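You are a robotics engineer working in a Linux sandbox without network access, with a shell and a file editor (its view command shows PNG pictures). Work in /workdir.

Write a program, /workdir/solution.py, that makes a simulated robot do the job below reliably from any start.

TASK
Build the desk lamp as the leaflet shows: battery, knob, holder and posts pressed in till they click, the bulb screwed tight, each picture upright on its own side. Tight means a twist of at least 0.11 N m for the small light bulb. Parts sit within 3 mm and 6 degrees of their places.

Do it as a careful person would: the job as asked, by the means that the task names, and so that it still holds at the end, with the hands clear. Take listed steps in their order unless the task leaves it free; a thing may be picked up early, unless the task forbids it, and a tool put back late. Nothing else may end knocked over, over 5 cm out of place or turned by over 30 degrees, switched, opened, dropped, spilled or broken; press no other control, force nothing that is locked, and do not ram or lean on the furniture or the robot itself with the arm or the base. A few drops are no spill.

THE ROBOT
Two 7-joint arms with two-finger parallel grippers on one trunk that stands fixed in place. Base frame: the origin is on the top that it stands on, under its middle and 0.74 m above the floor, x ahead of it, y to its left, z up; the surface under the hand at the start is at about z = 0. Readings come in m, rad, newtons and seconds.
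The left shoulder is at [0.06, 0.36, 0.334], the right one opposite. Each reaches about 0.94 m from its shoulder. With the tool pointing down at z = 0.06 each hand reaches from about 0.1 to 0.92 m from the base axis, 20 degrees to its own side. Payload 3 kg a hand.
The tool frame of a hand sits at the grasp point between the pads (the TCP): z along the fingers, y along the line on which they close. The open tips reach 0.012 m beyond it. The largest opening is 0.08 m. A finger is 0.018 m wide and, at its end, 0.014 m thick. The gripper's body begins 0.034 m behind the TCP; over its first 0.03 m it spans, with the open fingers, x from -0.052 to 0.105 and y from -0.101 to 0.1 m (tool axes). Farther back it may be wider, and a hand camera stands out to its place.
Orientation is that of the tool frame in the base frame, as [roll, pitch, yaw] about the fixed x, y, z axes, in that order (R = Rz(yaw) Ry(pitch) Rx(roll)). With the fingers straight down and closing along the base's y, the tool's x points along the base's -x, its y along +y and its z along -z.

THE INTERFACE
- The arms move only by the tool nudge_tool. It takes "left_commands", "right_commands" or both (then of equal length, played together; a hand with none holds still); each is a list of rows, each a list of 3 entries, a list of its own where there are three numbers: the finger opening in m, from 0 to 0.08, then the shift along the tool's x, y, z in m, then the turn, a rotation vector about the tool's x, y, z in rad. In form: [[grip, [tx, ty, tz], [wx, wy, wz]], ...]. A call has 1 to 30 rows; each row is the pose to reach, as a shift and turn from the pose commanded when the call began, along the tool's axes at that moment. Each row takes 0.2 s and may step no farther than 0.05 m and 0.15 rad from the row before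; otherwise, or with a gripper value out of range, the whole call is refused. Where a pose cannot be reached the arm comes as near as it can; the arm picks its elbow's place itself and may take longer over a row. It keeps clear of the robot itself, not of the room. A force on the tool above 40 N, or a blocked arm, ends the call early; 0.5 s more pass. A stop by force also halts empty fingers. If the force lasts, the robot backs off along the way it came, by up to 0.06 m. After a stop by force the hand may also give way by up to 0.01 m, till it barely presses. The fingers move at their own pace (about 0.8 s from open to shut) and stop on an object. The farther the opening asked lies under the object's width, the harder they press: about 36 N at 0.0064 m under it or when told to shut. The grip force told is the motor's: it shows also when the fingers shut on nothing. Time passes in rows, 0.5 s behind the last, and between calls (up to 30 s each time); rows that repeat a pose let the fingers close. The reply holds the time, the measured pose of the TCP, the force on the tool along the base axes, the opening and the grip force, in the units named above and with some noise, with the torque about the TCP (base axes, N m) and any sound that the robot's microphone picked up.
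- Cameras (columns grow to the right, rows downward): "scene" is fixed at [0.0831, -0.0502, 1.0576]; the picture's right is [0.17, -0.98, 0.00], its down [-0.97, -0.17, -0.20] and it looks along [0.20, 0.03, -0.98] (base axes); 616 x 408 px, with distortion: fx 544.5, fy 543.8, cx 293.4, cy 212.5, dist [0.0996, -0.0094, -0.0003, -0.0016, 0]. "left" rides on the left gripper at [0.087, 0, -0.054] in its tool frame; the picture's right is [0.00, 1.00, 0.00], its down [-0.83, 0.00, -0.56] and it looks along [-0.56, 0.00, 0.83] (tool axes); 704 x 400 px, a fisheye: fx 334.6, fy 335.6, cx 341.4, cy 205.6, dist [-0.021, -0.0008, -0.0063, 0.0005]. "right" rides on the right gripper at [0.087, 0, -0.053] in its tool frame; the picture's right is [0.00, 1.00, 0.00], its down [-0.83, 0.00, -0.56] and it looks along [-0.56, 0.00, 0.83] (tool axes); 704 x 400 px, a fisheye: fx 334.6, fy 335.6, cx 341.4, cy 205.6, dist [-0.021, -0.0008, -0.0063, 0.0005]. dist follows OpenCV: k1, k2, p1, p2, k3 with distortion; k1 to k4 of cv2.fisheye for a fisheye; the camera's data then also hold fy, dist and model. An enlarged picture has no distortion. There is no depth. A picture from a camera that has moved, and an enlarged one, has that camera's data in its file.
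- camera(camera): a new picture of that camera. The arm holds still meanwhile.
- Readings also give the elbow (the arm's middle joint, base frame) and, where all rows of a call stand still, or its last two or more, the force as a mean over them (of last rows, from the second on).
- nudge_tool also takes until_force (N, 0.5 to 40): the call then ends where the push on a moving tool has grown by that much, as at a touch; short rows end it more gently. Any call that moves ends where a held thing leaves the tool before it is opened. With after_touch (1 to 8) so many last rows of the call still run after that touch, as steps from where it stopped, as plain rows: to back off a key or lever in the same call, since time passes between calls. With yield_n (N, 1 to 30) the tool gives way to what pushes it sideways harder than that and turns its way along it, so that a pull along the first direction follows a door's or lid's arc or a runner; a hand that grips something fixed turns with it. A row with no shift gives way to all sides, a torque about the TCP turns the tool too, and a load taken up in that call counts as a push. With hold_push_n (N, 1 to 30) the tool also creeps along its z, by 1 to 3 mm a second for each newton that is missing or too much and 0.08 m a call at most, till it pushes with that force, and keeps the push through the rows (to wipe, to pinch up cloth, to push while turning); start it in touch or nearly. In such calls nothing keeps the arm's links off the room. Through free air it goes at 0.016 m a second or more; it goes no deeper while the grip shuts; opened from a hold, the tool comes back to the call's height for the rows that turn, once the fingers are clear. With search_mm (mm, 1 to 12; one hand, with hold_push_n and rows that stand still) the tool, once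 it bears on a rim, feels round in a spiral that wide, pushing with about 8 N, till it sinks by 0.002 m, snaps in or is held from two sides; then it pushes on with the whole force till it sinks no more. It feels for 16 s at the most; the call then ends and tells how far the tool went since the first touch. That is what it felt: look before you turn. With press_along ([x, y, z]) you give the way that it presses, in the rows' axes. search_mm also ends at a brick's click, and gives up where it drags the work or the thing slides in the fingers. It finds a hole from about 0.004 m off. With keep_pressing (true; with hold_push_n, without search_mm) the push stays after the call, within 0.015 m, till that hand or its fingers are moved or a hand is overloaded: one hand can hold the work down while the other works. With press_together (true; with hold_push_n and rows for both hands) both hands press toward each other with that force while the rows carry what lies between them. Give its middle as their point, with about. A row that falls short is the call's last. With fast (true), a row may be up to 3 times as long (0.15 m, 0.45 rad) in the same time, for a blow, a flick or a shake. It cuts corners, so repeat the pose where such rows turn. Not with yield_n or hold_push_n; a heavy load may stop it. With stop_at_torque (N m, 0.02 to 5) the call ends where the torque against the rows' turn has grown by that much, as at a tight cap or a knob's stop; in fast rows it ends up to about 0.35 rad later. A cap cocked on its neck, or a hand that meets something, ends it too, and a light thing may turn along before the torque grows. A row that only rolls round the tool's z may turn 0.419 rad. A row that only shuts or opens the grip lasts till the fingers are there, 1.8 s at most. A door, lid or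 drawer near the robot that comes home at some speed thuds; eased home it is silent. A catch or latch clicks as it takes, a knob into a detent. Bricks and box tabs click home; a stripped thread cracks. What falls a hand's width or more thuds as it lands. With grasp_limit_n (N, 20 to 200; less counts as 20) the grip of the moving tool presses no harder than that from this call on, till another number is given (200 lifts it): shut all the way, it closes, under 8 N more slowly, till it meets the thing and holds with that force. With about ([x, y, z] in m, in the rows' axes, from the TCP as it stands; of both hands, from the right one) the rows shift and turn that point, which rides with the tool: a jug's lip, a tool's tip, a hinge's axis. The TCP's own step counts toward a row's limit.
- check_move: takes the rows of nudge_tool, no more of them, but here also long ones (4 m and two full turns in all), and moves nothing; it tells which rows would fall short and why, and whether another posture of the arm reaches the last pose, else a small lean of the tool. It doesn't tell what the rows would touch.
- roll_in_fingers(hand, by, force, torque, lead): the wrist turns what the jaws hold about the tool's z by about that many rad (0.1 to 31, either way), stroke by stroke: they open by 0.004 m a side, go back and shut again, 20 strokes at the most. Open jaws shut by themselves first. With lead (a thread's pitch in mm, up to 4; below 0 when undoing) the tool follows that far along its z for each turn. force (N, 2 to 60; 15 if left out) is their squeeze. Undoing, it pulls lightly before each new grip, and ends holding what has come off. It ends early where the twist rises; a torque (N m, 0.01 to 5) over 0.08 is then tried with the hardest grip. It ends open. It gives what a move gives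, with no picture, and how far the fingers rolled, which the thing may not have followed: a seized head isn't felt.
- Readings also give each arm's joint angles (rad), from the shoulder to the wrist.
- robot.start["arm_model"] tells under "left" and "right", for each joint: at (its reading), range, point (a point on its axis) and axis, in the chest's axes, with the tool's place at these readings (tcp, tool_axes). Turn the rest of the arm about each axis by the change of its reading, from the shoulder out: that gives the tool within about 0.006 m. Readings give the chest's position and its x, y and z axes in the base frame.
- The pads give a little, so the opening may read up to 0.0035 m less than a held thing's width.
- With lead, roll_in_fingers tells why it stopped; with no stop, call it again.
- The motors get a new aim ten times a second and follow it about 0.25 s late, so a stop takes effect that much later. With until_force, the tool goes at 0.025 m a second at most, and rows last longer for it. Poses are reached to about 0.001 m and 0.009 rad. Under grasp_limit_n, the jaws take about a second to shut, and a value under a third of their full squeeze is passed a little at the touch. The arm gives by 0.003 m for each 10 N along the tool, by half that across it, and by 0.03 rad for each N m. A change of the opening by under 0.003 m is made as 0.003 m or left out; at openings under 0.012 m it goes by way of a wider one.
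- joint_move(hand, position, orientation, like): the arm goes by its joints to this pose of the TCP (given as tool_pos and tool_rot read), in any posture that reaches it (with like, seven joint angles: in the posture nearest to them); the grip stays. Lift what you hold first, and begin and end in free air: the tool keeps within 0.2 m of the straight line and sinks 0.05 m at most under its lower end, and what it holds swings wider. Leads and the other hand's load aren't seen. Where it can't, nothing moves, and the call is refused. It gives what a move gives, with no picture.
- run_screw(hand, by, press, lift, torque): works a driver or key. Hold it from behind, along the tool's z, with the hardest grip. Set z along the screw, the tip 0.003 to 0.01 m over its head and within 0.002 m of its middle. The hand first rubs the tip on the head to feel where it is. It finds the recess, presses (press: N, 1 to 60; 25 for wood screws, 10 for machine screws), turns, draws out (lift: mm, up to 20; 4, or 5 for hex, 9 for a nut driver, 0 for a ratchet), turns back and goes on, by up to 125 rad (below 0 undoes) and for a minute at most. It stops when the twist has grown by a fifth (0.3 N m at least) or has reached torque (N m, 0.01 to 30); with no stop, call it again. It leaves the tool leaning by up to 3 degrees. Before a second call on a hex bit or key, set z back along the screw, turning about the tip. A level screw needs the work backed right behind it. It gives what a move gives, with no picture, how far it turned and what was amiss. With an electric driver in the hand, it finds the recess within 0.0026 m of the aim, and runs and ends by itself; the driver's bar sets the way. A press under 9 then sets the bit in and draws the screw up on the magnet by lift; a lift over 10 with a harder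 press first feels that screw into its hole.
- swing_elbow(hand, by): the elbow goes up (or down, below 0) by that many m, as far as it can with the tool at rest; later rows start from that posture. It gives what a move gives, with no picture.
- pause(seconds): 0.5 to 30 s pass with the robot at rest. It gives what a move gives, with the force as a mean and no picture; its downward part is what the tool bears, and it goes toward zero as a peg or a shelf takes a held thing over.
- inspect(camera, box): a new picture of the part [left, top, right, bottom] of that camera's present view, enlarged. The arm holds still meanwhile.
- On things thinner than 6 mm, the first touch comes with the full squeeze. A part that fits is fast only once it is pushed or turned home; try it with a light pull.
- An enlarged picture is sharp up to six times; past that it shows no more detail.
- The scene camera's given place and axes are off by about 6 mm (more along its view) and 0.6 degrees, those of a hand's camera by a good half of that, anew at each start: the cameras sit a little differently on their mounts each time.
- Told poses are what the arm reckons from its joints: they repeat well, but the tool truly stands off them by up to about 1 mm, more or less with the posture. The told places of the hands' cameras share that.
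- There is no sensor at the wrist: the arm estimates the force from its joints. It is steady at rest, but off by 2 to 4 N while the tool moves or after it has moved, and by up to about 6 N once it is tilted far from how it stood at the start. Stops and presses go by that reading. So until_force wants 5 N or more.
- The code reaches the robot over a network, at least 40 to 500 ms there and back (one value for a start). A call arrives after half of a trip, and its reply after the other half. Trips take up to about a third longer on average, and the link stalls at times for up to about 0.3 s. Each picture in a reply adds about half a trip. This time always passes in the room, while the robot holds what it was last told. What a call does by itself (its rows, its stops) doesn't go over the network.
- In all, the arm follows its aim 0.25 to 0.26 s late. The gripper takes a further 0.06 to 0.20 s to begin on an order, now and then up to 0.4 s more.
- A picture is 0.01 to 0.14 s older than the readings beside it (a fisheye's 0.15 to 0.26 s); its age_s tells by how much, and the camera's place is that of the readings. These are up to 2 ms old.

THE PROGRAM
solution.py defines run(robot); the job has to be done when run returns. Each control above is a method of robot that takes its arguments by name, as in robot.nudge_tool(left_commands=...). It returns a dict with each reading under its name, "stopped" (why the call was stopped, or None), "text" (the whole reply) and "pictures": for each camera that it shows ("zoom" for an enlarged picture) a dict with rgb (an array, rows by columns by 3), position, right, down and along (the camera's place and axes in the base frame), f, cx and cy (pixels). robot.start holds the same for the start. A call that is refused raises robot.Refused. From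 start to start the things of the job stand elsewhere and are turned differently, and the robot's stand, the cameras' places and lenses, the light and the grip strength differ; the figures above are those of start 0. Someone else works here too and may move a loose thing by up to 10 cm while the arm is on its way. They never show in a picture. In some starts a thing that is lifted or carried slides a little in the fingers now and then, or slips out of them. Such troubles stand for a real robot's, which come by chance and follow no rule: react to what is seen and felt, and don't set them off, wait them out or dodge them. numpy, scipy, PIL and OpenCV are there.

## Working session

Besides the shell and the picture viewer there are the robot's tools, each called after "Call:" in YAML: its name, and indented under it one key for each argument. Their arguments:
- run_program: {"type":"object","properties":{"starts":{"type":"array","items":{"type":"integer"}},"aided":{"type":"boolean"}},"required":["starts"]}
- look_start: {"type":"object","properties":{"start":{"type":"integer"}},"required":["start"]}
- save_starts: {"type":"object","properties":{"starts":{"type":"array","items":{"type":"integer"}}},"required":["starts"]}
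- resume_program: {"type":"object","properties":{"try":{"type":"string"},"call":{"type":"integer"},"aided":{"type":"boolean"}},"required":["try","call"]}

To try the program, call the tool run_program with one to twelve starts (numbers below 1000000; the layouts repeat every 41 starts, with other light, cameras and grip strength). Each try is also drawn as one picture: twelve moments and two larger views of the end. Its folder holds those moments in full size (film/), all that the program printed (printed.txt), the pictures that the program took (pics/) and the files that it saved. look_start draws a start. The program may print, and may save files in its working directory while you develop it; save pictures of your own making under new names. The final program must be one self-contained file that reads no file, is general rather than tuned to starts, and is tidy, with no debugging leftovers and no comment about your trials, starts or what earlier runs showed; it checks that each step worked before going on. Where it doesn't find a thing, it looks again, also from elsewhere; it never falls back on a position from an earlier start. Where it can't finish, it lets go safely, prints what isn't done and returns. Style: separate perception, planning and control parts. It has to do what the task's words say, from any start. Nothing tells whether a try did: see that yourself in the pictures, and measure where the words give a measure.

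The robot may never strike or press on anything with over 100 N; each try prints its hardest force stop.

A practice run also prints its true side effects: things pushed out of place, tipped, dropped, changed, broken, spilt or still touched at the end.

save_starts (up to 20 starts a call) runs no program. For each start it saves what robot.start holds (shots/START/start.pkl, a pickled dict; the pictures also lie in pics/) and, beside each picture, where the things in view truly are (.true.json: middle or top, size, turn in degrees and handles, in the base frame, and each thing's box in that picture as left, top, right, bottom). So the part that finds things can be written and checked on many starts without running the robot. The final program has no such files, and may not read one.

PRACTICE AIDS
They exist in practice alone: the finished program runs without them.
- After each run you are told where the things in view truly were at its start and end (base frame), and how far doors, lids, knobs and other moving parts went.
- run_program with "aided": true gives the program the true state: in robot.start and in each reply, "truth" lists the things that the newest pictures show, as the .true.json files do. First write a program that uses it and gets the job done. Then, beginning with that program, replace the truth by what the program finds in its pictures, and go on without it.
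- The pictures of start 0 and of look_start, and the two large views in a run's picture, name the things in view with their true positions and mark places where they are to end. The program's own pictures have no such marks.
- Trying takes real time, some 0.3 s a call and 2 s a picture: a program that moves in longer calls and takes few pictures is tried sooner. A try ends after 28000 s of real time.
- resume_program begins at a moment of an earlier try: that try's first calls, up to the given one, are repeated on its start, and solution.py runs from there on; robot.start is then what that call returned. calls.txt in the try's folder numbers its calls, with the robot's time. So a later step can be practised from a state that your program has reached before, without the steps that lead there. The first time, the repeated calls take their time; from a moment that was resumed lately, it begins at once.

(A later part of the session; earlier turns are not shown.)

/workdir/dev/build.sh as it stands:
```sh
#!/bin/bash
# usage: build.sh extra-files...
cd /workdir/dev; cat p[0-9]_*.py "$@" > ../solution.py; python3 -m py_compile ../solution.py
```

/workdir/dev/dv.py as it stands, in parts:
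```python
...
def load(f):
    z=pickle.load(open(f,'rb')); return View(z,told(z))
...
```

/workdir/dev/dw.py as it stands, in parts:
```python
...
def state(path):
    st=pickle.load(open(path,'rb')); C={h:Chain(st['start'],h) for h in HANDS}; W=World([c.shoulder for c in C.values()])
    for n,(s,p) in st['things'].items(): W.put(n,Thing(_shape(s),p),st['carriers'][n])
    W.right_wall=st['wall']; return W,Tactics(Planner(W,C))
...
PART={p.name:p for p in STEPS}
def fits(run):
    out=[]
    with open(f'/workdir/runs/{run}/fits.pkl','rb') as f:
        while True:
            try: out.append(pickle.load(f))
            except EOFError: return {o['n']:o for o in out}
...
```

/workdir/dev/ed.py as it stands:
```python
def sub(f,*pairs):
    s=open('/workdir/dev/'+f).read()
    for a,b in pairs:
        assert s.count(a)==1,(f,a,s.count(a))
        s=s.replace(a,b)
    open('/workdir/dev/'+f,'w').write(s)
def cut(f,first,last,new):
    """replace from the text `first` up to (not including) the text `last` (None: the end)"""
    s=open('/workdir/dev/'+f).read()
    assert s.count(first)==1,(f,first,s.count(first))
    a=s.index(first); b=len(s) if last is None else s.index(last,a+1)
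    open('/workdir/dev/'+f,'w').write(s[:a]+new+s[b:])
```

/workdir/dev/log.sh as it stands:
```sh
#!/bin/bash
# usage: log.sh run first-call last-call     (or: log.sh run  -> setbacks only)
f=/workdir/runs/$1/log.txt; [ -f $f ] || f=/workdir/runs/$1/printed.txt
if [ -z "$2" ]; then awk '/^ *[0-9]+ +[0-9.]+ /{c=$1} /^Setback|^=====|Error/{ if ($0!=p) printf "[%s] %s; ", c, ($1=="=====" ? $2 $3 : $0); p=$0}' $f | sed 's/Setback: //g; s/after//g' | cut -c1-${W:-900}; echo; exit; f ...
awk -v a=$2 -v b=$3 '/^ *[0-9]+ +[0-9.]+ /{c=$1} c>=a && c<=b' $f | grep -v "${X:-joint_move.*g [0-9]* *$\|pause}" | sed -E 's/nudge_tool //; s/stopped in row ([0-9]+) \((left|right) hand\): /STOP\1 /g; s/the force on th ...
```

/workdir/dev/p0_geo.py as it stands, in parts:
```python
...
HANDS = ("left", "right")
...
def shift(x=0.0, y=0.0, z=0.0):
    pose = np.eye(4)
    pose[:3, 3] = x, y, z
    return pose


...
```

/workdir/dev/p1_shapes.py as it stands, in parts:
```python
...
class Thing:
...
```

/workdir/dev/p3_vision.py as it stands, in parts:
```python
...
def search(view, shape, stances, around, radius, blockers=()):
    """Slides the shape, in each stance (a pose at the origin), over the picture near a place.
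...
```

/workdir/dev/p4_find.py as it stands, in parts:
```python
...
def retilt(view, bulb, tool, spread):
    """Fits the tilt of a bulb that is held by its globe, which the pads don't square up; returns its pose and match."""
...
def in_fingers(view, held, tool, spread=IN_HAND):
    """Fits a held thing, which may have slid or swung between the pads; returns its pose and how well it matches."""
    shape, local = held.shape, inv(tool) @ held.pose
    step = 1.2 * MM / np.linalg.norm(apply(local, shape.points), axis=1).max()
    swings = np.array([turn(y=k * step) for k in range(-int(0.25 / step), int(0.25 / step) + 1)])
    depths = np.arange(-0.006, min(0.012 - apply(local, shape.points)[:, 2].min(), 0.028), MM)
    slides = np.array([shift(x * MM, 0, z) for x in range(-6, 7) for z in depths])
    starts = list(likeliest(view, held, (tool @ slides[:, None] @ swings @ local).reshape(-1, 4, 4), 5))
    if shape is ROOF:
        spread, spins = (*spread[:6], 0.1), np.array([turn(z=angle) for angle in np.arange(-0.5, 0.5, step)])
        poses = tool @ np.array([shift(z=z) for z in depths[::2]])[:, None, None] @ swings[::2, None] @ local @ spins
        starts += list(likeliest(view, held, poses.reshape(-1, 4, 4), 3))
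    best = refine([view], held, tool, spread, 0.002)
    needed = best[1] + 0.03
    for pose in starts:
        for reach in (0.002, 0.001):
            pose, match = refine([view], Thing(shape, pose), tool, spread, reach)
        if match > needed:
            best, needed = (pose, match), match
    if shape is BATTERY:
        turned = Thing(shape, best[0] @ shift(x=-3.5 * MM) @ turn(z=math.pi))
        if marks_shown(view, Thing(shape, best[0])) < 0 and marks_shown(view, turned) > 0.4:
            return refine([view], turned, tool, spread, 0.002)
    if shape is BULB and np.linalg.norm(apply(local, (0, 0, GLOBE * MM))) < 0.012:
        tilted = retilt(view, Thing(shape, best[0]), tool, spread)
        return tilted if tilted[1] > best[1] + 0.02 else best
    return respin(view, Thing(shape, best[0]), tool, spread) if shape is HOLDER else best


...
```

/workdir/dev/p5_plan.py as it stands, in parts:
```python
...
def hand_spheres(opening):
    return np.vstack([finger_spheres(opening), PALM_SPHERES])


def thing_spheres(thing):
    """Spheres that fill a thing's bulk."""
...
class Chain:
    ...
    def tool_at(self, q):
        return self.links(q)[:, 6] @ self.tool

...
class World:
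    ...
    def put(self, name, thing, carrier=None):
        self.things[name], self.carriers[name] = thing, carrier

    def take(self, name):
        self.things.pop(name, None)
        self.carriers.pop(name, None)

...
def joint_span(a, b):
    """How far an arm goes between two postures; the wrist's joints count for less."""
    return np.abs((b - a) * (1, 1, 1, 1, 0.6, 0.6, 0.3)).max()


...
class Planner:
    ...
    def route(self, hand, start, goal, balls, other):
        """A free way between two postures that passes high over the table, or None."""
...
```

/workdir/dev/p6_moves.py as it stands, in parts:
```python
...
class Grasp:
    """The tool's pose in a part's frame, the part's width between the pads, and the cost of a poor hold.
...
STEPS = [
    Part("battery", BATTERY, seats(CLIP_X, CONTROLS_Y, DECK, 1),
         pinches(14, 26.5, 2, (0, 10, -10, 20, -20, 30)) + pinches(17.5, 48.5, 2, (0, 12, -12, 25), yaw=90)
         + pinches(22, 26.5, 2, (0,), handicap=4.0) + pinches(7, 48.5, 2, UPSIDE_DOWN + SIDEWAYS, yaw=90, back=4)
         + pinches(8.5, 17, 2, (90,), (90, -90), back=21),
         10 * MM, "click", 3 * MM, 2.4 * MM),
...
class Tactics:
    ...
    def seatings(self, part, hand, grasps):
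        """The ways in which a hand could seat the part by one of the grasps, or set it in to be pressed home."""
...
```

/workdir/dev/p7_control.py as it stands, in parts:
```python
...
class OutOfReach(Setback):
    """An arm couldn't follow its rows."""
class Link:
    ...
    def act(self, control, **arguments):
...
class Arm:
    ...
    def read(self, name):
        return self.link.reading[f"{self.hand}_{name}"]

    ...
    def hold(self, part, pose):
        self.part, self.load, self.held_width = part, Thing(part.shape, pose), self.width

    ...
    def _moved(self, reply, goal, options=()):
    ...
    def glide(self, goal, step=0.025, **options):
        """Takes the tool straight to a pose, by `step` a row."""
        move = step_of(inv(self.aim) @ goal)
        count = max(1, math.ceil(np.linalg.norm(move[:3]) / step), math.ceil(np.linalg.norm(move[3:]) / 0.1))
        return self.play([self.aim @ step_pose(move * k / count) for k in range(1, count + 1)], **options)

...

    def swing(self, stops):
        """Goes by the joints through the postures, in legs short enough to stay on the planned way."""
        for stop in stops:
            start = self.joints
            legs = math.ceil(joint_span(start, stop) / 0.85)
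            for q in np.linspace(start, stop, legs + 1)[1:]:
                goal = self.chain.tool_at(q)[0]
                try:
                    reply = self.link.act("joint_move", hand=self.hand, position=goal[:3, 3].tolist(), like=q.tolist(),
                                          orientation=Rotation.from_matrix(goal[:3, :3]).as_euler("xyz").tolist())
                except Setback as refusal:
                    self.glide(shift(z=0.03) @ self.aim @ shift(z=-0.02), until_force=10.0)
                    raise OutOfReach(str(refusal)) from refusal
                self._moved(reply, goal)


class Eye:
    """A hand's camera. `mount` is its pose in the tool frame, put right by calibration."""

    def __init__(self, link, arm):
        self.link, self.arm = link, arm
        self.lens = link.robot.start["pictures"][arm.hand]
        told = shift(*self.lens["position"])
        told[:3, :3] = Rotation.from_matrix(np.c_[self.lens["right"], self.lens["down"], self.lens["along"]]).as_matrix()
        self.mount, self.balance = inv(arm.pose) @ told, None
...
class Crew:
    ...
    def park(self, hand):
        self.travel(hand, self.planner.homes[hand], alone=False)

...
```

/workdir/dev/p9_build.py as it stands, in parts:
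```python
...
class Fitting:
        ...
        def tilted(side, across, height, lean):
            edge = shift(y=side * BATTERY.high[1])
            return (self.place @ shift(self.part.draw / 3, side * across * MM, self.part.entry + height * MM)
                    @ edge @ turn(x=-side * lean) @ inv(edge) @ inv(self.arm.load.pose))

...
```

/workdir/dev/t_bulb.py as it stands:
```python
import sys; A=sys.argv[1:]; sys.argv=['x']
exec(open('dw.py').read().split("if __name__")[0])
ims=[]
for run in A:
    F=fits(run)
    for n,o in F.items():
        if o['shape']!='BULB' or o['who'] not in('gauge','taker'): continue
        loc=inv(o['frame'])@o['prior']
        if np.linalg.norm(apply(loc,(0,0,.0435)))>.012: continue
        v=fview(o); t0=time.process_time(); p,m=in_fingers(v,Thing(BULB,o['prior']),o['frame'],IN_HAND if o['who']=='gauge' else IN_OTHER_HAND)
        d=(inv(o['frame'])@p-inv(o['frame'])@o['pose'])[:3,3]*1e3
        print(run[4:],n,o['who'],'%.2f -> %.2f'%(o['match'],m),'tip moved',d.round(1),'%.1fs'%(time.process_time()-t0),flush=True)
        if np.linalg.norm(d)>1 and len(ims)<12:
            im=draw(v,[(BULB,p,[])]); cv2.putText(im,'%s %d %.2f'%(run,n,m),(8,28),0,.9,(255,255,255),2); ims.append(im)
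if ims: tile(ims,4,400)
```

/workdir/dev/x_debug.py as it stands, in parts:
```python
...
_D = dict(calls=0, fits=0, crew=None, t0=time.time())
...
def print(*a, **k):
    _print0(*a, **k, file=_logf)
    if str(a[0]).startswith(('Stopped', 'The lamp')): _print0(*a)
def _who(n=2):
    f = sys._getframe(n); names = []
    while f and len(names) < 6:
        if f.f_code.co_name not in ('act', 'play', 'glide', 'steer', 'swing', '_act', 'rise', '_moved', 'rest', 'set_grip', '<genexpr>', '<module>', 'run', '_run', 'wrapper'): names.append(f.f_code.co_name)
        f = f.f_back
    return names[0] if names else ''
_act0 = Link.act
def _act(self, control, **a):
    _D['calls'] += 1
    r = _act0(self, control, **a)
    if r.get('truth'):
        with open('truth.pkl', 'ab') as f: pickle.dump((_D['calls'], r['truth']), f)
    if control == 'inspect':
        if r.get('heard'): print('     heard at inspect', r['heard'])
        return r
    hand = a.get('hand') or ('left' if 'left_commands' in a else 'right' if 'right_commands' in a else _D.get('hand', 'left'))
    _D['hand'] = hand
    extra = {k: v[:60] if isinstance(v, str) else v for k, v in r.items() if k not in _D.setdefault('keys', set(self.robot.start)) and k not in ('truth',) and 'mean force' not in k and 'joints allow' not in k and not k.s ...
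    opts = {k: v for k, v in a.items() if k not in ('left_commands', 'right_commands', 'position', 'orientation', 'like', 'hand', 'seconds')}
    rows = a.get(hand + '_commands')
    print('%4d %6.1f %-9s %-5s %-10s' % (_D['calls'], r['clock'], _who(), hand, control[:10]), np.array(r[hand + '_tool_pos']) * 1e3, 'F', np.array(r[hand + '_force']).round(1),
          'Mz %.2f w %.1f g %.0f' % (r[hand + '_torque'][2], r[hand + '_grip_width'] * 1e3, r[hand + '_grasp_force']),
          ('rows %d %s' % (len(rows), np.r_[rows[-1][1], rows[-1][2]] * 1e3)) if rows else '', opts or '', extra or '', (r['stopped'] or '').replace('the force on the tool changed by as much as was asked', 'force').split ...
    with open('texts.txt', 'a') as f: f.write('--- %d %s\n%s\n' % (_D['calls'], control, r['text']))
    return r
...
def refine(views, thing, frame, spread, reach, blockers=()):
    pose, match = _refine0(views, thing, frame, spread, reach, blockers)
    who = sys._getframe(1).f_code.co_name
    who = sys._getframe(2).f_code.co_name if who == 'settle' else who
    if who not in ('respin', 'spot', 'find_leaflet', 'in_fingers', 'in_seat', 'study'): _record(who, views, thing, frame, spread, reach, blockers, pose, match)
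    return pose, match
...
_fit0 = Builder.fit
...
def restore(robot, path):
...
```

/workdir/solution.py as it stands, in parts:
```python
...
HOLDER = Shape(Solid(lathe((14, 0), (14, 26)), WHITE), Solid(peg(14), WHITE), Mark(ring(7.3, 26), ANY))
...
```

View /workdir/tmp/a.png

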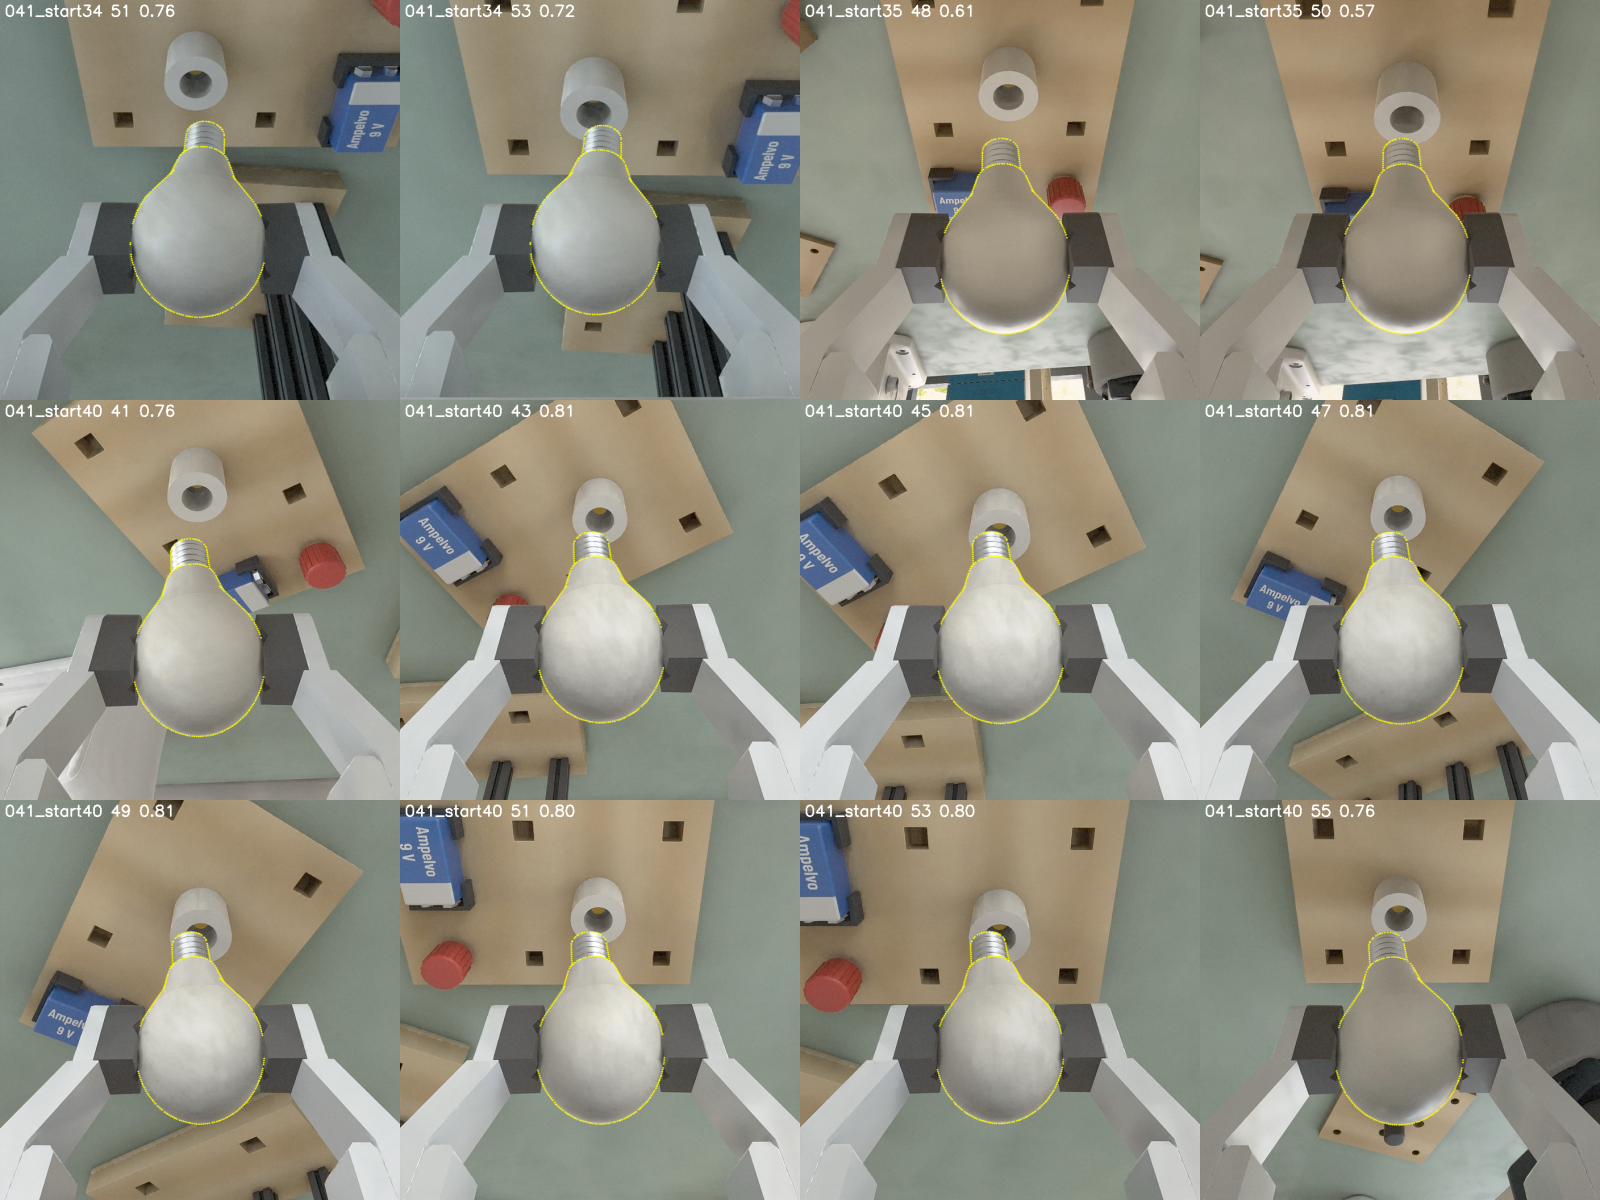

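```bash
cd /workdir/dev; cat > /tmp/e1.py <<'EOF'
from ed import *
sub('p4_find.py',
 ('''        tilted = retilt(view, Thing(shape, best[0]), tool, spread)
        return tilted if tilted[1] > best[1] + 0.02 else best
''','''        return retilt(view, Thing(shape, best[0]), tool, spread)
'''))
EOF
PYTHONPATH=. python3 /tmp/e1.py; OMP_NUM_THREADS=1 python3 t_bulb.py $(cd ../runs; ls -d 038_start2[0-7] 041_start3[2369]) | cut -c1-100 | awk '{printf "%s | ", $0} NR%2==0{print ""}'
cat > t_ref.py <<'EOF'
import sys,re,ast; sys.argv=['x']
exec(open('dw.py').read().split("if __name__")[0])
def reading(run,c,hand):
    t=open(f'/workdir/runs/{run}/texts.txt').read().split(f'--- {c} ')[1].split('\n--- ')[0]
    g=lambda k: np.array(ast.literal_eval(re.search(hand+'_'+k+r': (\[.*?\])',t).group(1)))
    P=shift(*g('tool_pos')); P[:3,:3]=Rotation.from_euler('xyz',g('tool_rot')).as_matrix(); return g('joint angles'),P
run='041_start34'; W,K=state(f'/workdir/runs/{run}/state_holder.pkl'); W.take('holder')
F=fits(run); q,P=reading(run,182,'right'); load=inv(P)@F[26]['pose']; g=Grasp(inv(load),.0262)
ch=K.planner.chains['right']; print(ch.low,ch.high)
for c in (184,190,192,201):
    q,P=reading(run,c,'right')
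    ways=K.seatings(PART['holder'],'right',[g]); w=min(ways,key=lambda w:w.cost+.7*joint_span(q,w.posture))
    balls=np.vstack([hand_spheres(.026),thing_spheres(Thing(HOLDER,load))])
    r=K.planner.route('right',q,w.posture,balls,K.parked['left']); print(c,'q',q,'rise',r.rise,'stops',r.stops,'fall',r.fall)
    q0=reading(run,188,'right')[0] if c==184 else q
    n=math.ceil(joint_span(q0,r.stops[0])/.85); leg=q0+(r.stops[0]-q0)/n; print('  legs',n,'leg',leg)
    T=ch.tool_at(np.linspace(q0,leg,9))[:,:3,3]; print('  z',T[:,2]*1e3,'off line',np.linalg.norm(T-np.linspace(T[0],T[-1],9),axis=1).max()*1e3)
EOF
OMP_NUM_THREADS=1 python3 t_ref.py
```

```text
start20 37 gauge 0.65 -> 0.63 tip moved [-0.2 -0.  -0.1] 0.6s | start20 43 gauge 0.71 -> 0.70 tip moved [ 0. -0. -0.] 0.6s | 
start20 45 gauge 0.68 -> 0.66 tip moved [-0. -0.  0.] 0.6s | start21 55 gauge 0.69 -> 0.68 tip moved [ 0.3  0.1 -0.1] 0.6s | 
start21 64 gauge 0.74 -> 0.72 tip moved [-0. -0. -0.] 0.6s | start21 66 gauge 0.71 -> 0.68 tip moved [ 0. -0.  0.] 0.6s | 
start22 39 gauge 0.62 -> 0.62 tip moved [-0.  0.  0.] 0.6s | start22 41 gauge 0.74 -> 0.74 tip moved [-0. -0. -0.] 0.6s | 
start23 49 gauge 0.59 -> 0.56 tip moved [ 0. -0. -0.] 0.6s | start23 51 gauge 0.56 -> 0.55 tip moved [ 0. -0.  0.] 0.6s | 
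start24 51 gauge 0.65 -> 0.62 tip moved [ 0. -0.  0.] 0.6s | start24 53 gauge 0.61 -> 0.61 tip moved [-0.  -0.   0.1] 0.6s | 
start25 45 gauge 0.76 -> 0.76 tip moved [-0.  0. -0.] 0.6s | start25 47 gauge 0.72 -> 0.73 tip moved [ 0.  0. -0.] 0.6s | 
start26 48 gauge 0.67 -> 0.67 tip moved [-0.   0.1 -0. ] 0.6s | start26 50 gauge 0.68 -> 0.69 tip moved [-0.  0. -0.] 0.6s | 
start27 37 gauge 0.63 -> 0.62 tip moved [0. 0. 0.] 0.6s | start27 39 gauge 0.56 -> 0.56 tip moved [ 0.  0. -0.] 0.6s | 
start32 47 gauge 0.65 -> 0.65 tip moved [-0. -0.  0.] 0.6s | start32 49 gauge 0.72 -> 0.71 tip moved [ 0. -0. -0.] 0.6s | 
start33 41 gauge 0.70 -> 0.69 tip moved [-0. -0.  0.] 0.6s | start33 43 gauge 0.68 -> 0.67 tip moved [-0. -0.  0.] 0.6s | 
start36 52 gauge 0.67 -> 0.67 tip moved [-0.   0.1  0. ] 0.6s | start36 54 gauge 0.70 -> 0.70 tip moved [-0. -0.  0.] 0.6s | 
start39 45 gauge 0.70 -> 0.70 tip moved [-0.1  0.1  0.1] 0.6s | start39 47 gauge 0.71 -> 0.71 tip moved [-0.   0.1  0. ] 0.6s | 
[-2.86 -1.73 -2.86  0.1  -2.86 -0.58 -3.65] [2.86 1.73 2.86 3.04 2.86 3.12 2.08]
184 q [0.83 0.27 0.01 2.22 2.47 0.27 1.55] rise 0.06 stops [array([ 0.79, -0.19,  0.  ,  2.58,  0.  ,  0.75,  0.36])] fall 0.14
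  legs 2 leg [ 0.79 -0.02  0.04  2.41  1.13  0.46  1.07]
  z [230.98 239.01 246.12 252.08 256.69 259.85 261.5  261.66 260.43] off line 18.463283370707924
190 q [0.77 0.02 0.12 2.31 2.03 0.14 2.04] rise 0.0 stops [array([ 0.79, -0.19,  0.  ,  2.58,  0.  ,  0.75,  0.36])] fall 0.14
  legs 2 leg [ 0.78 -0.08  0.06  2.45  1.02  0.44  1.2 ]
  z [273.16 278.06 281.83 284.32 285.44 285.17 283.51 280.54 276.39] off line 17.103465233579833
192 q [-0.82  0.33  1.77  2.2   2.32 -0.18  1.54] rise 0.0 stops [array([ 0.79, -0.19,  0.  ,  2.58,  0.  ,  0.75,  0.36])] fall 0.14
  legs 3 leg [-0.28  0.16  1.18  2.33  1.55  0.13  1.15]
  z [316.87 304.45 293.67 284.38 276.39 269.54 263.66 258.61 254.23] off line 14.396227015564895
201 q [-0.52  0.3   1.5   2.11  1.9  -0.13  0.77] rise 0.0 stops [array([ 0.79, -0.19,  0.  ,  2.58,  0.  ,  0.75,  0.36])] fall 0.14
  legs 2 leg [0.14 0.05 0.75 2.35 0.95 0.31 0.56]
  z [347.37 333.75 321.69 310.87 301.02 291.93 283.49 275.63 268.31] off line 19.836429163277536
```

```bash
cd /workdir/dev; cat > /tmp/x_ref.py <<'EOF'
def run(robot):
    builder, k = restore(robot, '/workdir/runs/041_start34/state_holder.pkl')
    crew = builder.crew; arm = crew.arms['right']; ch = arm.chain
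    q0 = arm.joints; stop = np.array([0.79, -0.19, 0., 2.58, 0., 0.75, 0.36])
    def go(q, like=True, tag=''):
        goal = ch.tool_at(q)[0]
        try:
            r = crew.link.act("joint_move", hand='right', position=goal[:3, 3].tolist(), orientation=Rotation.from_matrix(goal[:3, :3]).as_euler("xyz").tolist(), **({'like': q.tolist()} if like else {}))
            print(tag, 'OK', q, '->', arm.joints); return True
        except Setback as e:
            print(tag, 'REFUSED', q, e); return False
    for share, like in ((0.5, True), (0.5, False), (0.45, True), (0.55, True), (0.35, True), (0.25, True), (0.12, True), (0.7, True), (1.0, True)):
        if go(q0 + share * (stop - q0), like, 'share %.2f %s' % (share, like)):
            if not go(q0, tag='   back'): break
EOF
./build.sh x_debug.py /tmp/x_ref.py
```

```text
(no output)
```

Call:
resume_program:
  try: "041_start34"
  call: 188

```text
start 34: the program ran to its end; ended at 367 s after 13 calls; force stops 0; side effects: lp holder is still touched; picture: runs/042_start34/film.png
truly, at the start (base frame, m): lamp base middle [0.395, -0.055, 0.018], turned 86.0 degrees; green tree panel middle [0.449, 0.387, 0.059], turned -96.0 degrees; blue rocket panel middle [0.431, 0.224, 0.059], turned -96.0 degrees; yellow star panel middle [0.422, 0.143, 0.059], turned -96.0 degrees; red heart panel middle [0.437, 0.306, 0.059], turned -96.0 degrees; lamp roof middle [0.121, 0.178, 0.012], turned 25.0 degrees; corner post middle [0.433, -0.18, 0.072], turned -100.0 degrees; corner post middle [0.424, -0.231, 0.072], turned -100.0 degrees; corner post middle [0.415, -0.282, 0.072], turned -100.0 degrees; corner post middle [0.406, -0.334, 0.072], turned -100.0 degrees; bulb holder middle [0.209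, -0.103, 0.014], turned -60.0 degrees; small light bulb middle [0.5, -0.322, 0.014], turned -115.0 degrees; lamp battery middle [0.317, 0.067, 0.009], turned 116.0 degrees; dimmer knob middle [0.255, 0.016, 0.009], turned 10.0 degrees; lamp parts stand middle [0.385, -0.251, 0.009], turned -100.0 degrees; lamp leaflet middle [0.65, -0.013, 0.133], turned -91.0 degrees
truly, at the end (base frame, m): lamp base middle [0.392, -0.056, 0.018], turned 86.0 degrees; green tree panel middle [0.449, 0.387, 0.059], turned -96.0 degrees; blue rocket panel middle [0.431, 0.224, 0.059], turned -96.0 degrees; yellow star panel middle [0.422, 0.143, 0.059], turned -96.0 degrees; red heart panel middle [0.437, 0.306, 0.059], turned -96.0 degrees; lamp roof middle [0.121, 0.178, 0.012], turned 25.0 degrees; corner post middle [0.433, -0.18, 0.072], turned -100.0 degrees; corner post middle [0.424, -0.231, 0.072], turned -100.0 degrees; corner post middle [0.415, -0.282, 0.072], turned -100.0 degrees; bulb holder middle [0.464, 0.07, 0.221], turned 63.0 degrees; small light bulb middle [0.5, -0.322, 0.014], turned -115.0 degrees; lamp battery middle [0.448, -0.085, 0.029], turned 86.0 degrees; dimmer knob middle [0.453, -0.024, 0.033], turned 35.0 degrees; lamp leaflet middle [0.65, -0.013, 0.133], turned -91.0 degrees; panel stand middle [0.434, 0.265, 0.01], turned -96.0 degrees; lamp parts stand middle [0.385, -0.251, 0.009], turned -100.0 degrees
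```

```bash
cd /workdir/dev; grep -v "joint_move \[" ../runs/042_start34/log.txt | cut -c1-220
```

```text
 150  354.1 restore   left  pause      [330.1 341.8 469.7] F [0.1 2.2 0. ] Mz 0.04 w 37.6 g 0    
share 0.50 True REFUSED [ 0.79 -0.02  0.04  2.41  1.13  0.46  1.07] joint_move was refused: it found no way there; nothing moved
share 0.50 False REFUSED [ 0.79 -0.02  0.04  2.41  1.13  0.46  1.07] joint_move was refused: it found no way there; nothing moved
share 0.45 True REFUSED [ 0.79 -0.01  0.05  2.39  1.24  0.43  1.14] joint_move was refused: it found no way there; nothing moved
share 0.55 True REFUSED [ 0.79 -0.04  0.04  2.43  1.02  0.49  1.  ] joint_move was refused: it found no way there; nothing moved
share 0.35 True OK [0.79 0.03 0.06 2.36 1.47 0.37 1.29] -> [0.73 0.03 0.12 2.36 1.46 0.37 1.3 ]
   back OK [0.79 0.14 0.09 2.24 2.26 0.17 1.78] -> [0.75 0.15 0.13 2.24 2.24 0.17 1.79]
share 0.25 True OK [0.79 0.06 0.06 2.32 1.69 0.32 1.43] -> [0.71 0.06 0.14 2.32 1.69 0.31 1.43]
   back OK [0.79 0.14 0.09 2.24 2.26 0.17 1.78] -> [0.73 0.15 0.15 2.23 2.25 0.16 1.78]
share 0.12 True OK [0.79 0.1  0.08 2.28 1.99 0.24 1.61] -> [0.72 0.1  0.15 2.28 2.   0.24 1.59]
   back OK [0.79 0.14 0.09 2.24 2.26 0.17 1.78] -> [0.72 0.15 0.16 2.24 2.27 0.17 1.76]
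share 0.70 True REFUSED [ 0.79 -0.09  0.03  2.48  0.68  0.58  0.79] joint_move was refused: it found no way there; nothing moved
share 1.00 True REFUSED [ 0.79 -0.19  0.    2.58  0.    0.75  0.36] joint_move was refused: it found no way there; nothing moved
```

```bash
cd /workdir/dev; cat > /tmp/e1.py <<'EOF'
from ed import *
cut('p7_control.py','    def swing(self, stops):','class Eye:','''    def swing_to(self, posture, splits=2):
        """Goes by the joints to a posture; a leg that the robot refuses is gone in halves."""
        goal = self.chain.tool_at(posture)[0]
        try:
            reply = self.link.act("joint_move", hand=self.hand, position=goal[:3, 3].tolist(), like=posture.tolist(),
                                  orientation=Rotation.from_matrix(goal[:3, :3]).as_euler("xyz").tolist())
        except Setback as refusal:
            if not splits:
                self.glide(shift(z=0.03) @ self.aim @ shift(z=-0.02), until_force=10.0)
                raise OutOfReach(str(refusal)) from refusal
            for half in ((self.joints + posture) / 2, posture):
                self.swing_to(half, splits - 1)
        else:
            self._moved(reply, goal)

    def swing(self, stops):
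        """Goes by the joints through the postures, in legs short enough to stay on the planned way."""
        for stop in stops:
            for posture in np.linspace(self.joints, stop, math.ceil(joint_span(self.joints, stop) / 0.85) + 1)[1:]:
                self.swing_to(posture)


''')
sub('x_debug.py',("'swing', ","'swing', 'swing_to', "),
 ("    r = _act0(self, control, **a)\n","    try: r = _act0(self, control, **a)\n    except Setback as e: _D['calls'] -= 1; print('     refused', control, np.array(a.get('like', [])), e); raise\n"))
EOF
PYTHONPATH=. python3 /tmp/e1.py
cat > /tmp/x_ref.py <<'EOF'
def run(robot):
    builder, k = restore(robot, '/workdir/runs/041_start34/state_holder.pkl')
    crew = builder.crew; arm = crew.arms['right']; part = STEPS[k]
    crew.world.take('holder'); arm.grip = 0.0; crew.arms['left'].grip = 0.0376
    arm.hold(part, pickle.load(open('/workdir/tmp/load34.pkl', 'rb')))
    builder.to_do = []
    crew.world.put('holder', arm.held); crew.world.carriers['holder'] = None; crew.world.things.pop('holder')
    for p in STEPS[k:k + 2]: _fit0(builder, p)
    for hand in HANDS: crew.park(hand)
EOF
cat >> t_ref.py <<'EOF'
pickle.dump(load,open('/workdir/tmp/load34.pkl','wb'))
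EOF
python3 t_ref.py >/dev/null; ./build.sh x_debug.py /tmp/x_ref.py
```

```text
(no output)
```

Call:
resume_program:
  try: "041_start34"
  call: 188

```text
start 34: the program ran to its end; ended at 733 s after 198 calls; force stops 0; side effects: none; picture: runs/043_start34/film.png
truly, at the start (base frame, m): lamp base middle [0.395, -0.055, 0.018], turned 86.0 degrees; green tree panel middle [0.449, 0.387, 0.059], turned -96.0 degrees; blue rocket panel middle [0.431, 0.224, 0.059], turned -96.0 degrees; yellow star panel middle [0.422, 0.143, 0.059], turned -96.0 degrees; red heart panel middle [0.437, 0.306, 0.059], turned -96.0 degrees; lamp roof middle [0.121, 0.178, 0.012], turned 25.0 degrees; corner post middle [0.433, -0.18, 0.072], turned -100.0 degrees; corner post middle [0.424, -0.231, 0.072], turned -100.0 degrees; corner post middle [0.415, -0.282, 0.072], turned -100.0 degrees; corner post middle [0.406, -0.334, 0.072], turned -100.0 degrees; bulb holder middle [0.209, -0.103, 0.014], turned -60.0 degrees; small light bulb middle [0.5, -0.322, 0.014], turned -115.0 degrees; lamp battery middle [0.317, 0.067, 0.009], turned 116.0 degrees; dimmer knob middle [0.255, 0.016, 0.009], turned 10.0 degrees; lamp parts stand middle [0.385, -0.251, 0.009], turned -100.0 degrees; lamp leaflet middle [0.65, -0.013, 0.133], turned -91.0 degrees
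truly, at the end (base frame, m): lamp base middle [0.391, -0.058, 0.018], turned 85.0 degrees; green tree panel middle [0.449, 0.387, 0.059], turned -96.0 degrees; blue rocket panel middle [0.431, 0.224, 0.059], turned -96.0 degrees; yellow star panel middle [0.422, 0.143, 0.059], turned -96.0 degrees; red heart panel middle [0.437, 0.306, 0.059], turned -96.0 degrees; lamp roof middle [0.121, 0.178, 0.012], turned 25.0 degrees; corner post middle [0.433, -0.18, 0.072], turned -100.0 degrees; corner post middle [0.424, -0.231, 0.072], turned -100.0 degrees; corner post middle [0.415, -0.282, 0.072], turned -100.0 degrees; corner post middle [0.406, -0.334, 0.072], turned -100.0 degrees; bulb holder middle [0.361, -0.055, 0.028], turned -99.0 degrees; small light bulb middle [0.361, -0.056, 0.062], turned 1.0 degrees; lamp battery middle [0.447, -0.087, 0.029], turned 86.0 degrees; dimmer knob middle [0.452, -0.027, 0.033], turned 35.0 degrees
```

```bash
cd /workdir/dev; X=pause W=170 ./log.sh 043_start34 0 185 | head -60; ./log.sh 043_start34; grep "BULB\|lower" ../runs/043_start34/log.txt | cut -c1-150
```

```text
 151 355.7 travel right [460.8 58.3 250.8] F [-1.6 0.4 -1.1] Mz -0.05 w 26.2 g 38 rows 1 [7.84 -13.2 -12.8 0. -0. -0. ] 
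 refused joint_move [0.78 -0.04 0.0 2.4 1.0 0.4 1.1] joint_move was refused: it found no way there; nothing moved
 152 357.8 travel right joint_move [452.3 63.2 270.9] F [-1.6 0.7 0.2] Mz -0.22 w 26.2 g 38 
 153 359.7 travel right joint_move [418.5 53.8 269. ] F [-1.1 0. 0. ] Mz -0.01 w 26.2 g 38 
 154 362.2 travel right joint_move [362.8 -53.3 227.5] F [-0.5 -1.3 -0.8] Mz -0.04 w 26.2 g 38 
 155 368.5 travel right [362.5 -53.9 87.7] F [0.3 -0.9 0.3] Mz -0.03 w 26.2 g 38 rows 6 [-0.1 -0.02 140. -0. 0. 0. ] {'uf': 10.0} 
 fit 1 (call 157) locate BASE match 0.82 moved [0.1 -0.15 -0.2 -0.5 -0.7 -1.3]
 fit 2 (call 158) gauge HOLDER match 0.69 moved [0.06 -0.1 0.5 4.9 -1.2 -3.5]
 159 372.1 line_up right [363.2 -52.9 69. ] F [-0.7 -1.7 0.2] Mz 0.02 w 26.2 g 38 rows 1 [-0.31 0.2 18.3 -5.6 1.7 2.1] {'uf': 8.0} 
 fit 3 (call 161) locate BASE match 0.83 moved [0.15 0.1 -0.0 0.5 0.0 1.1]
 fit 4 (call 162) gauge HOLDER match 0.68 moved [0.02 0.0 -0.0 -0.1 -0.3 0.1]
 163 375.2 line_up right [362.8 -53.9 61.8] F [0.1 -0.5 0.3] Mz 0.03 w 26.2 g 38 rows 1 [0.31 -0.5 7.7 -5.6 2.3 1.7] {'uf': 8.0} 
 165 377.2 home_in right [362.7 -53.8 60.5] F [0.6 -1.2 -0.6] Mz 0.02 w 26.2 g 38 rows 1 [-0.3 0.02 0.4 4.3 -1.7 1.7] 
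 166 378.9 home_in right [362.9 -54. 54.8] F [0.3 -2.2 -0.5] Mz 0.08 w 26.2 g 38 rows 5 [-0.01 -0.0 6. -0. -0. 0. ] 
 168 382.4 lower right [362.6 -54.1 47.5] F [0. -1.9 -0.8] Mz -0.03 w 26.2 g 38 rows 10 [-0.03 -0.0 15. -0. -0. -0. ] {'uf': 8.0} STOP9 force
 170 384.4 relax right [362.7 -53.9 47.8] F [-0.4 -1.4 -2.8] Mz -0.03 w 26.2 g 38 rows 1 [0. 0. 0. -0.01 -0.0 2. ] 
 171 387.9 press right [362.8 -53.9 42.5] F [-0.9 -0.2 -0.2] Mz 0.07 w 25.8 g 38 rows 12 [2.92 -1.3 17.4 0. -0. -0. ] {'uf': 32.0} {'heard': 'snap'} STOP12 force
 173 389.9 relax right [361.4 -55.6 42.6] F [1.5 -0.9 -0.3] Mz 0.09 w 25.8 g 38 rows 1 [0.82 -0.6 -0.2 2.9 7.0 -1.9] 
 174 391.0 let_go right [361.4 -55.7 42.5] F [-0.1 -2.1 0.1] Mz 0.03 w 36.9 g 0 rows 1 [0. -0. -0. 0. -0. 0.] 
 175 392.2 let_go right [361.5 -55.6 102.3] F [-0.2 -0.9 -0.7] Mz -0.22 w 36.9 g 0 rows 3 [0. 0.34 -60. 0. -0. 0. ] 
 fit 5 (call 177) locate BASE match 0.82 moved [-1.72 -1.1 -0.0 -0.6 -1.0 15.4]
 fit 6 (call 178) confirm HOLDER match 0.76 moved [0.05 -0.0 0.4 10.8 0.9 0.0]
 179 396.2 travel right [362.5 -54.5 202.2] F [0. -0.8 -0.5] Mz -0.08 w 36.9 g 0 rows 4 [0. 0.56 -100. 0. -0. 0. ] 
 180 399.5 travel right joint_move [458.5 -170.7 200.4] F [-0.2 -0.9 0. ] Mz -0.03 w 36.9 g 0 
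 181 402.8 travel right joint_move [509.1 -317.7 196.9] F [-0.1 -1.9 0.7] Mz -0.05 w 36.9 g 0 
 182 408.2 travel right [509.3 -318.2 78.1] F [-0.4 -1.6 0.1] Mz 0.02 w 36.9 g 0 rows 5 [0.11 -0.0 120. 0. -0. 0. ] {'uf': 10.0} 
 183 409.3 pick right [509.3 -318.2 78.1] F [-0.4 -1.7 0.1] Mz 0.02 w 60.0 g 0 rows 1 [0. 0. 0. 0. -0. 0.] 
 fit 7 (call 185) locate BULB match 0.68 moved [1.73 1.7 0.1 -2.6 4.1 19.7]

 168  382.4 lower     right nudge_tool [362.6 -54.1  47.5] F [ 0.  -1.9 -0.8] Mz -0.03 w 26.2 g 38 rows 10 [-0.03 -0.09 15.   -0.   -0.   -0.  ] {'unt
     fit 7 (call 185) locate BULB match 0.68 moved [ 1.73  1.78  0.14 -2.68  4.11 19.78]
     fit 8 (call 197) retilt BULB match 0.81 moved [-0.    0.01 -0.    3.02 -0.12 -0.08]
     fit 9 (call 197) retilt BULB match 0.83 moved [ 0.03  0.01 -0.02  2.   -1.3   0.17]
     fit 10 (call 197) retilt BULB match 0.73 moved [ 0.03 -0.   -0.02 -1.97 -1.89 -1.1 ]
     fit 11 (call 197) retilt BULB match 0.81 moved [ 0.02  0.01 -0.01 -0.36  0.93  2.21]
     fit 12 (call 197) gauge BULB match 0.83 moved [  0.1    0.1    0.51  64.99 134.27  49.18]
     fit 13 (call 203) locate BULB match 0.69 moved [-0.99  3.93  0.14  0.54 -0.01 18.57]
     fit 14 (call 210) locate BULB match 0.76 moved [ 0.27  0.24  0.11  1.89  0.29 22.82]
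     fit 15 (call 225) gauge BULB match 0.54 moved [  0.24   0.04   0.98  -0.11 -15.06   0.66]
     fit 16 (call 226) taker BULB match 0.56 moved [-1.72 -0.05  0.85  0.03 14.02 -0.08]
     fit 18 (call 240) retilt BULB match 0.66 moved [-0.07  0.02  0.02  1.12  1.8  -5.87]
     fit 19 (call 240) retilt BULB match 0.66 moved [-0.07  0.02  0.02  1.12  1.8  -5.87]
     fit 20 (call 240) retilt BULB match 0.56 moved [ 0.25  0.   -0.13 -9.38 25.9  -3.15]
     fit 21 (call 240) retilt BULB match 0.57 moved [ -0.24   0.03   0.16   2.36 -37.38  -3.87]
     fit 22 (call 240) gauge BULB match 0.66 moved [-0.39  0.38  0.19  0.75  6.67 -6.26]
     fit 24 (call 244) retilt BULB match 0.66 moved [-0.01  0.01 -0.    0.49  0.57 -2.82]
     fit 25 (call 244) retilt BULB match 0.66 moved [-0.01  0.01 -0.    0.49  0.57 -2.82]
     fit 26 (call 244) retilt BULB match 0.60 moved [ -0.17   0.01   0.13  -0.27 -36.76  -0.69]
     fit 27 (call 244) retilt BULB match 0.57 moved [ 0.15  0.02 -0.1   7.62 23.61 -2.11]
     fit 28 (call 244) gauge BULB match 0.66 moved [ 0.02  0.03 -0.02  1.25  3.37 -3.54]
 250  530.2 lower     left  nudge_tool [361.6 -55.1  84.6] F [2.1 1.3 0.8] Mz 0.01 w 33.1 g 38 rows 12 [ 0.26  0.03 19.    0.    0.   -0.  ] {'until_f
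     fit 31 (call 343) confirm BULB match 0.83 moved [ 0.05 -0.11  1.   20.2   1.44  1.86]
```

```bash
cd /workdir/dev; sed -i "s/if who not in ('respin', /if who not in ('<listcomp>', 'retilt', 'respin', /" x_debug.py; for s in 32 70; do grep -n "stopped in" ../runs/041_start$s/log.txt | grep -v ": force$\|hand): force \|twist" | cut -c1-330; done; grep -h -i "stopped" ../runs/041_start*/texts.txt | sed -E 's/[0-9.]+/N/g' | cut -c1-120 | sort | uniq -c | sort -rn | head; for s in 32 33 34 35 36 37 38 39 40 65 70; do echo -n "$s: "; grep " wring " ../runs/041_start$s/log.txt | tail -6 | sed -E 's/.*Mz ([-0-9.]+).*/\1/' | tr '\n' ' '; grep "confirm BULB" ../runs/041_start$s/log.txt | cut -c1-120; done
```

```text
118: 125  248.5 press     left  nudge_tool [479.8 124.   32.3] F [-3.2  0.7  4.1] Mz -0.05 w 26.0 g 28 rows 14 [ 2.48  1.89 19.87 -0.    0.   -0.  ] {'until_force': 32.0} {'heard': 'snap'} stopped in row 14 (left hand): the force on the tool passed its limit at 40 N (the readings are from after the stop)
91:  98  192.8 press     right nudge_tool [ 246.3 -184.8   34.8] F [-0.7  0.1  1.3] Mz -0.01 w 25.9 g 30 rows 13 [ 3.39 -0.24 18.44 -0.    0.   -0.  ] {'until_force': 32.0} {'heard': 'snap'} stopped in row 13 (right hand): the force on the tool passed its limit at 40 N (the readings are from after the stop)
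     99 stopped in row N (left hand): the force on the tool changed by as much as was asked; the commanded pose now lies on the 
     95 stopped in row N (right hand): the force on the tool changed by as much as was asked; the commanded pose now lies on the
      1 stopped in row N (right hand): the force on the tool passed its limit at N N (the readings are from after the stop); the
      1 stopped in row N (left hand): the held thing left the tool; the commanded pose is now the measured one
      1 stopped in row N (left hand): the force on the tool passed its limit at N N (the readings are from after the stop); the 
      1 stopped (right hand): the held thing left the tool; the commanded pose is now the measured one
32: -0.14 0.17 0.03 -0.11 0.20 -0.15      fit 52 (call 393) confirm BULB match 0.77 moved [-0.36  0.04  0.78  7.89  3.55  3.02]
33: 0.01 0.08 0.04 0.01 0.40 0.00      fit 46 (call 381) confirm BULB match 0.82 moved [ -0.01   0.12   0.82 -14.36   4.68   0.28]
34: -0.05 0.24 0.09 0.07 0.31 -0.06      fit 56 (call 531) confirm BULB match 0.82 moved [ -0.21  -0.01   0.98   0.59 -19.71  -0.75]
35: -0.20 0.05 -0.01 -0.04 0.53 -0.04      fit 53 (call 414) confirm BULB match 0.76 moved [  0.3    0.04   0.74 -12.51  -4.67  -0.65]
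36: -0.14 0.06 -0.05 -0.15 0.41 -0.13      fit 57 (call 427) confirm BULB match 0.76 moved [-0.35 -0.06  0.78  9.23  5.2   0.18]
37: 0.00 0.01 -0.12 0.12 0.52 0.12      fit 51 (call 388) confirm BULB match 0.76 moved [ 0.16 -0.03  0.67 -7.89  0.82  0.12]
38: 0.06 0.31 0.19 0.07 0.71 0.30      fit 55 (call 505) confirm BULB match 0.71 moved [-0.35  0.07  0.83 -0.12  4.99 -0.37]
39: -0.05 -0.02 -0.03 -0.25 0.26 -0.06      fit 50 (call 397) confirm BULB match 0.82 moved [ -0.11  -0.09   1.14 -15.45 -12.6    0.63]
40: -0.03 0.21 0.12 0.08 0.64 0.07      fit 80 (call 802) confirm BULB match 0.75 moved [-0.07 -0.27  0.6  -0.3  -5.79 -0.2 ]
65: -0.16 0.09 -0.03 -0.01 0.62 0.06      fit 50 (call 459) confirm BULB match 0.78 moved [ 0.02  0.29  0.67  4.42 -2.9  -0.59]
70: -0.07 0.22 0.10 -0.03 0.62 0.05      fit 52 (call 447) confirm BULB match 0.75 moved [ 0.12 -0.08  0.62 -2.23 -7.16 -0.62]
```

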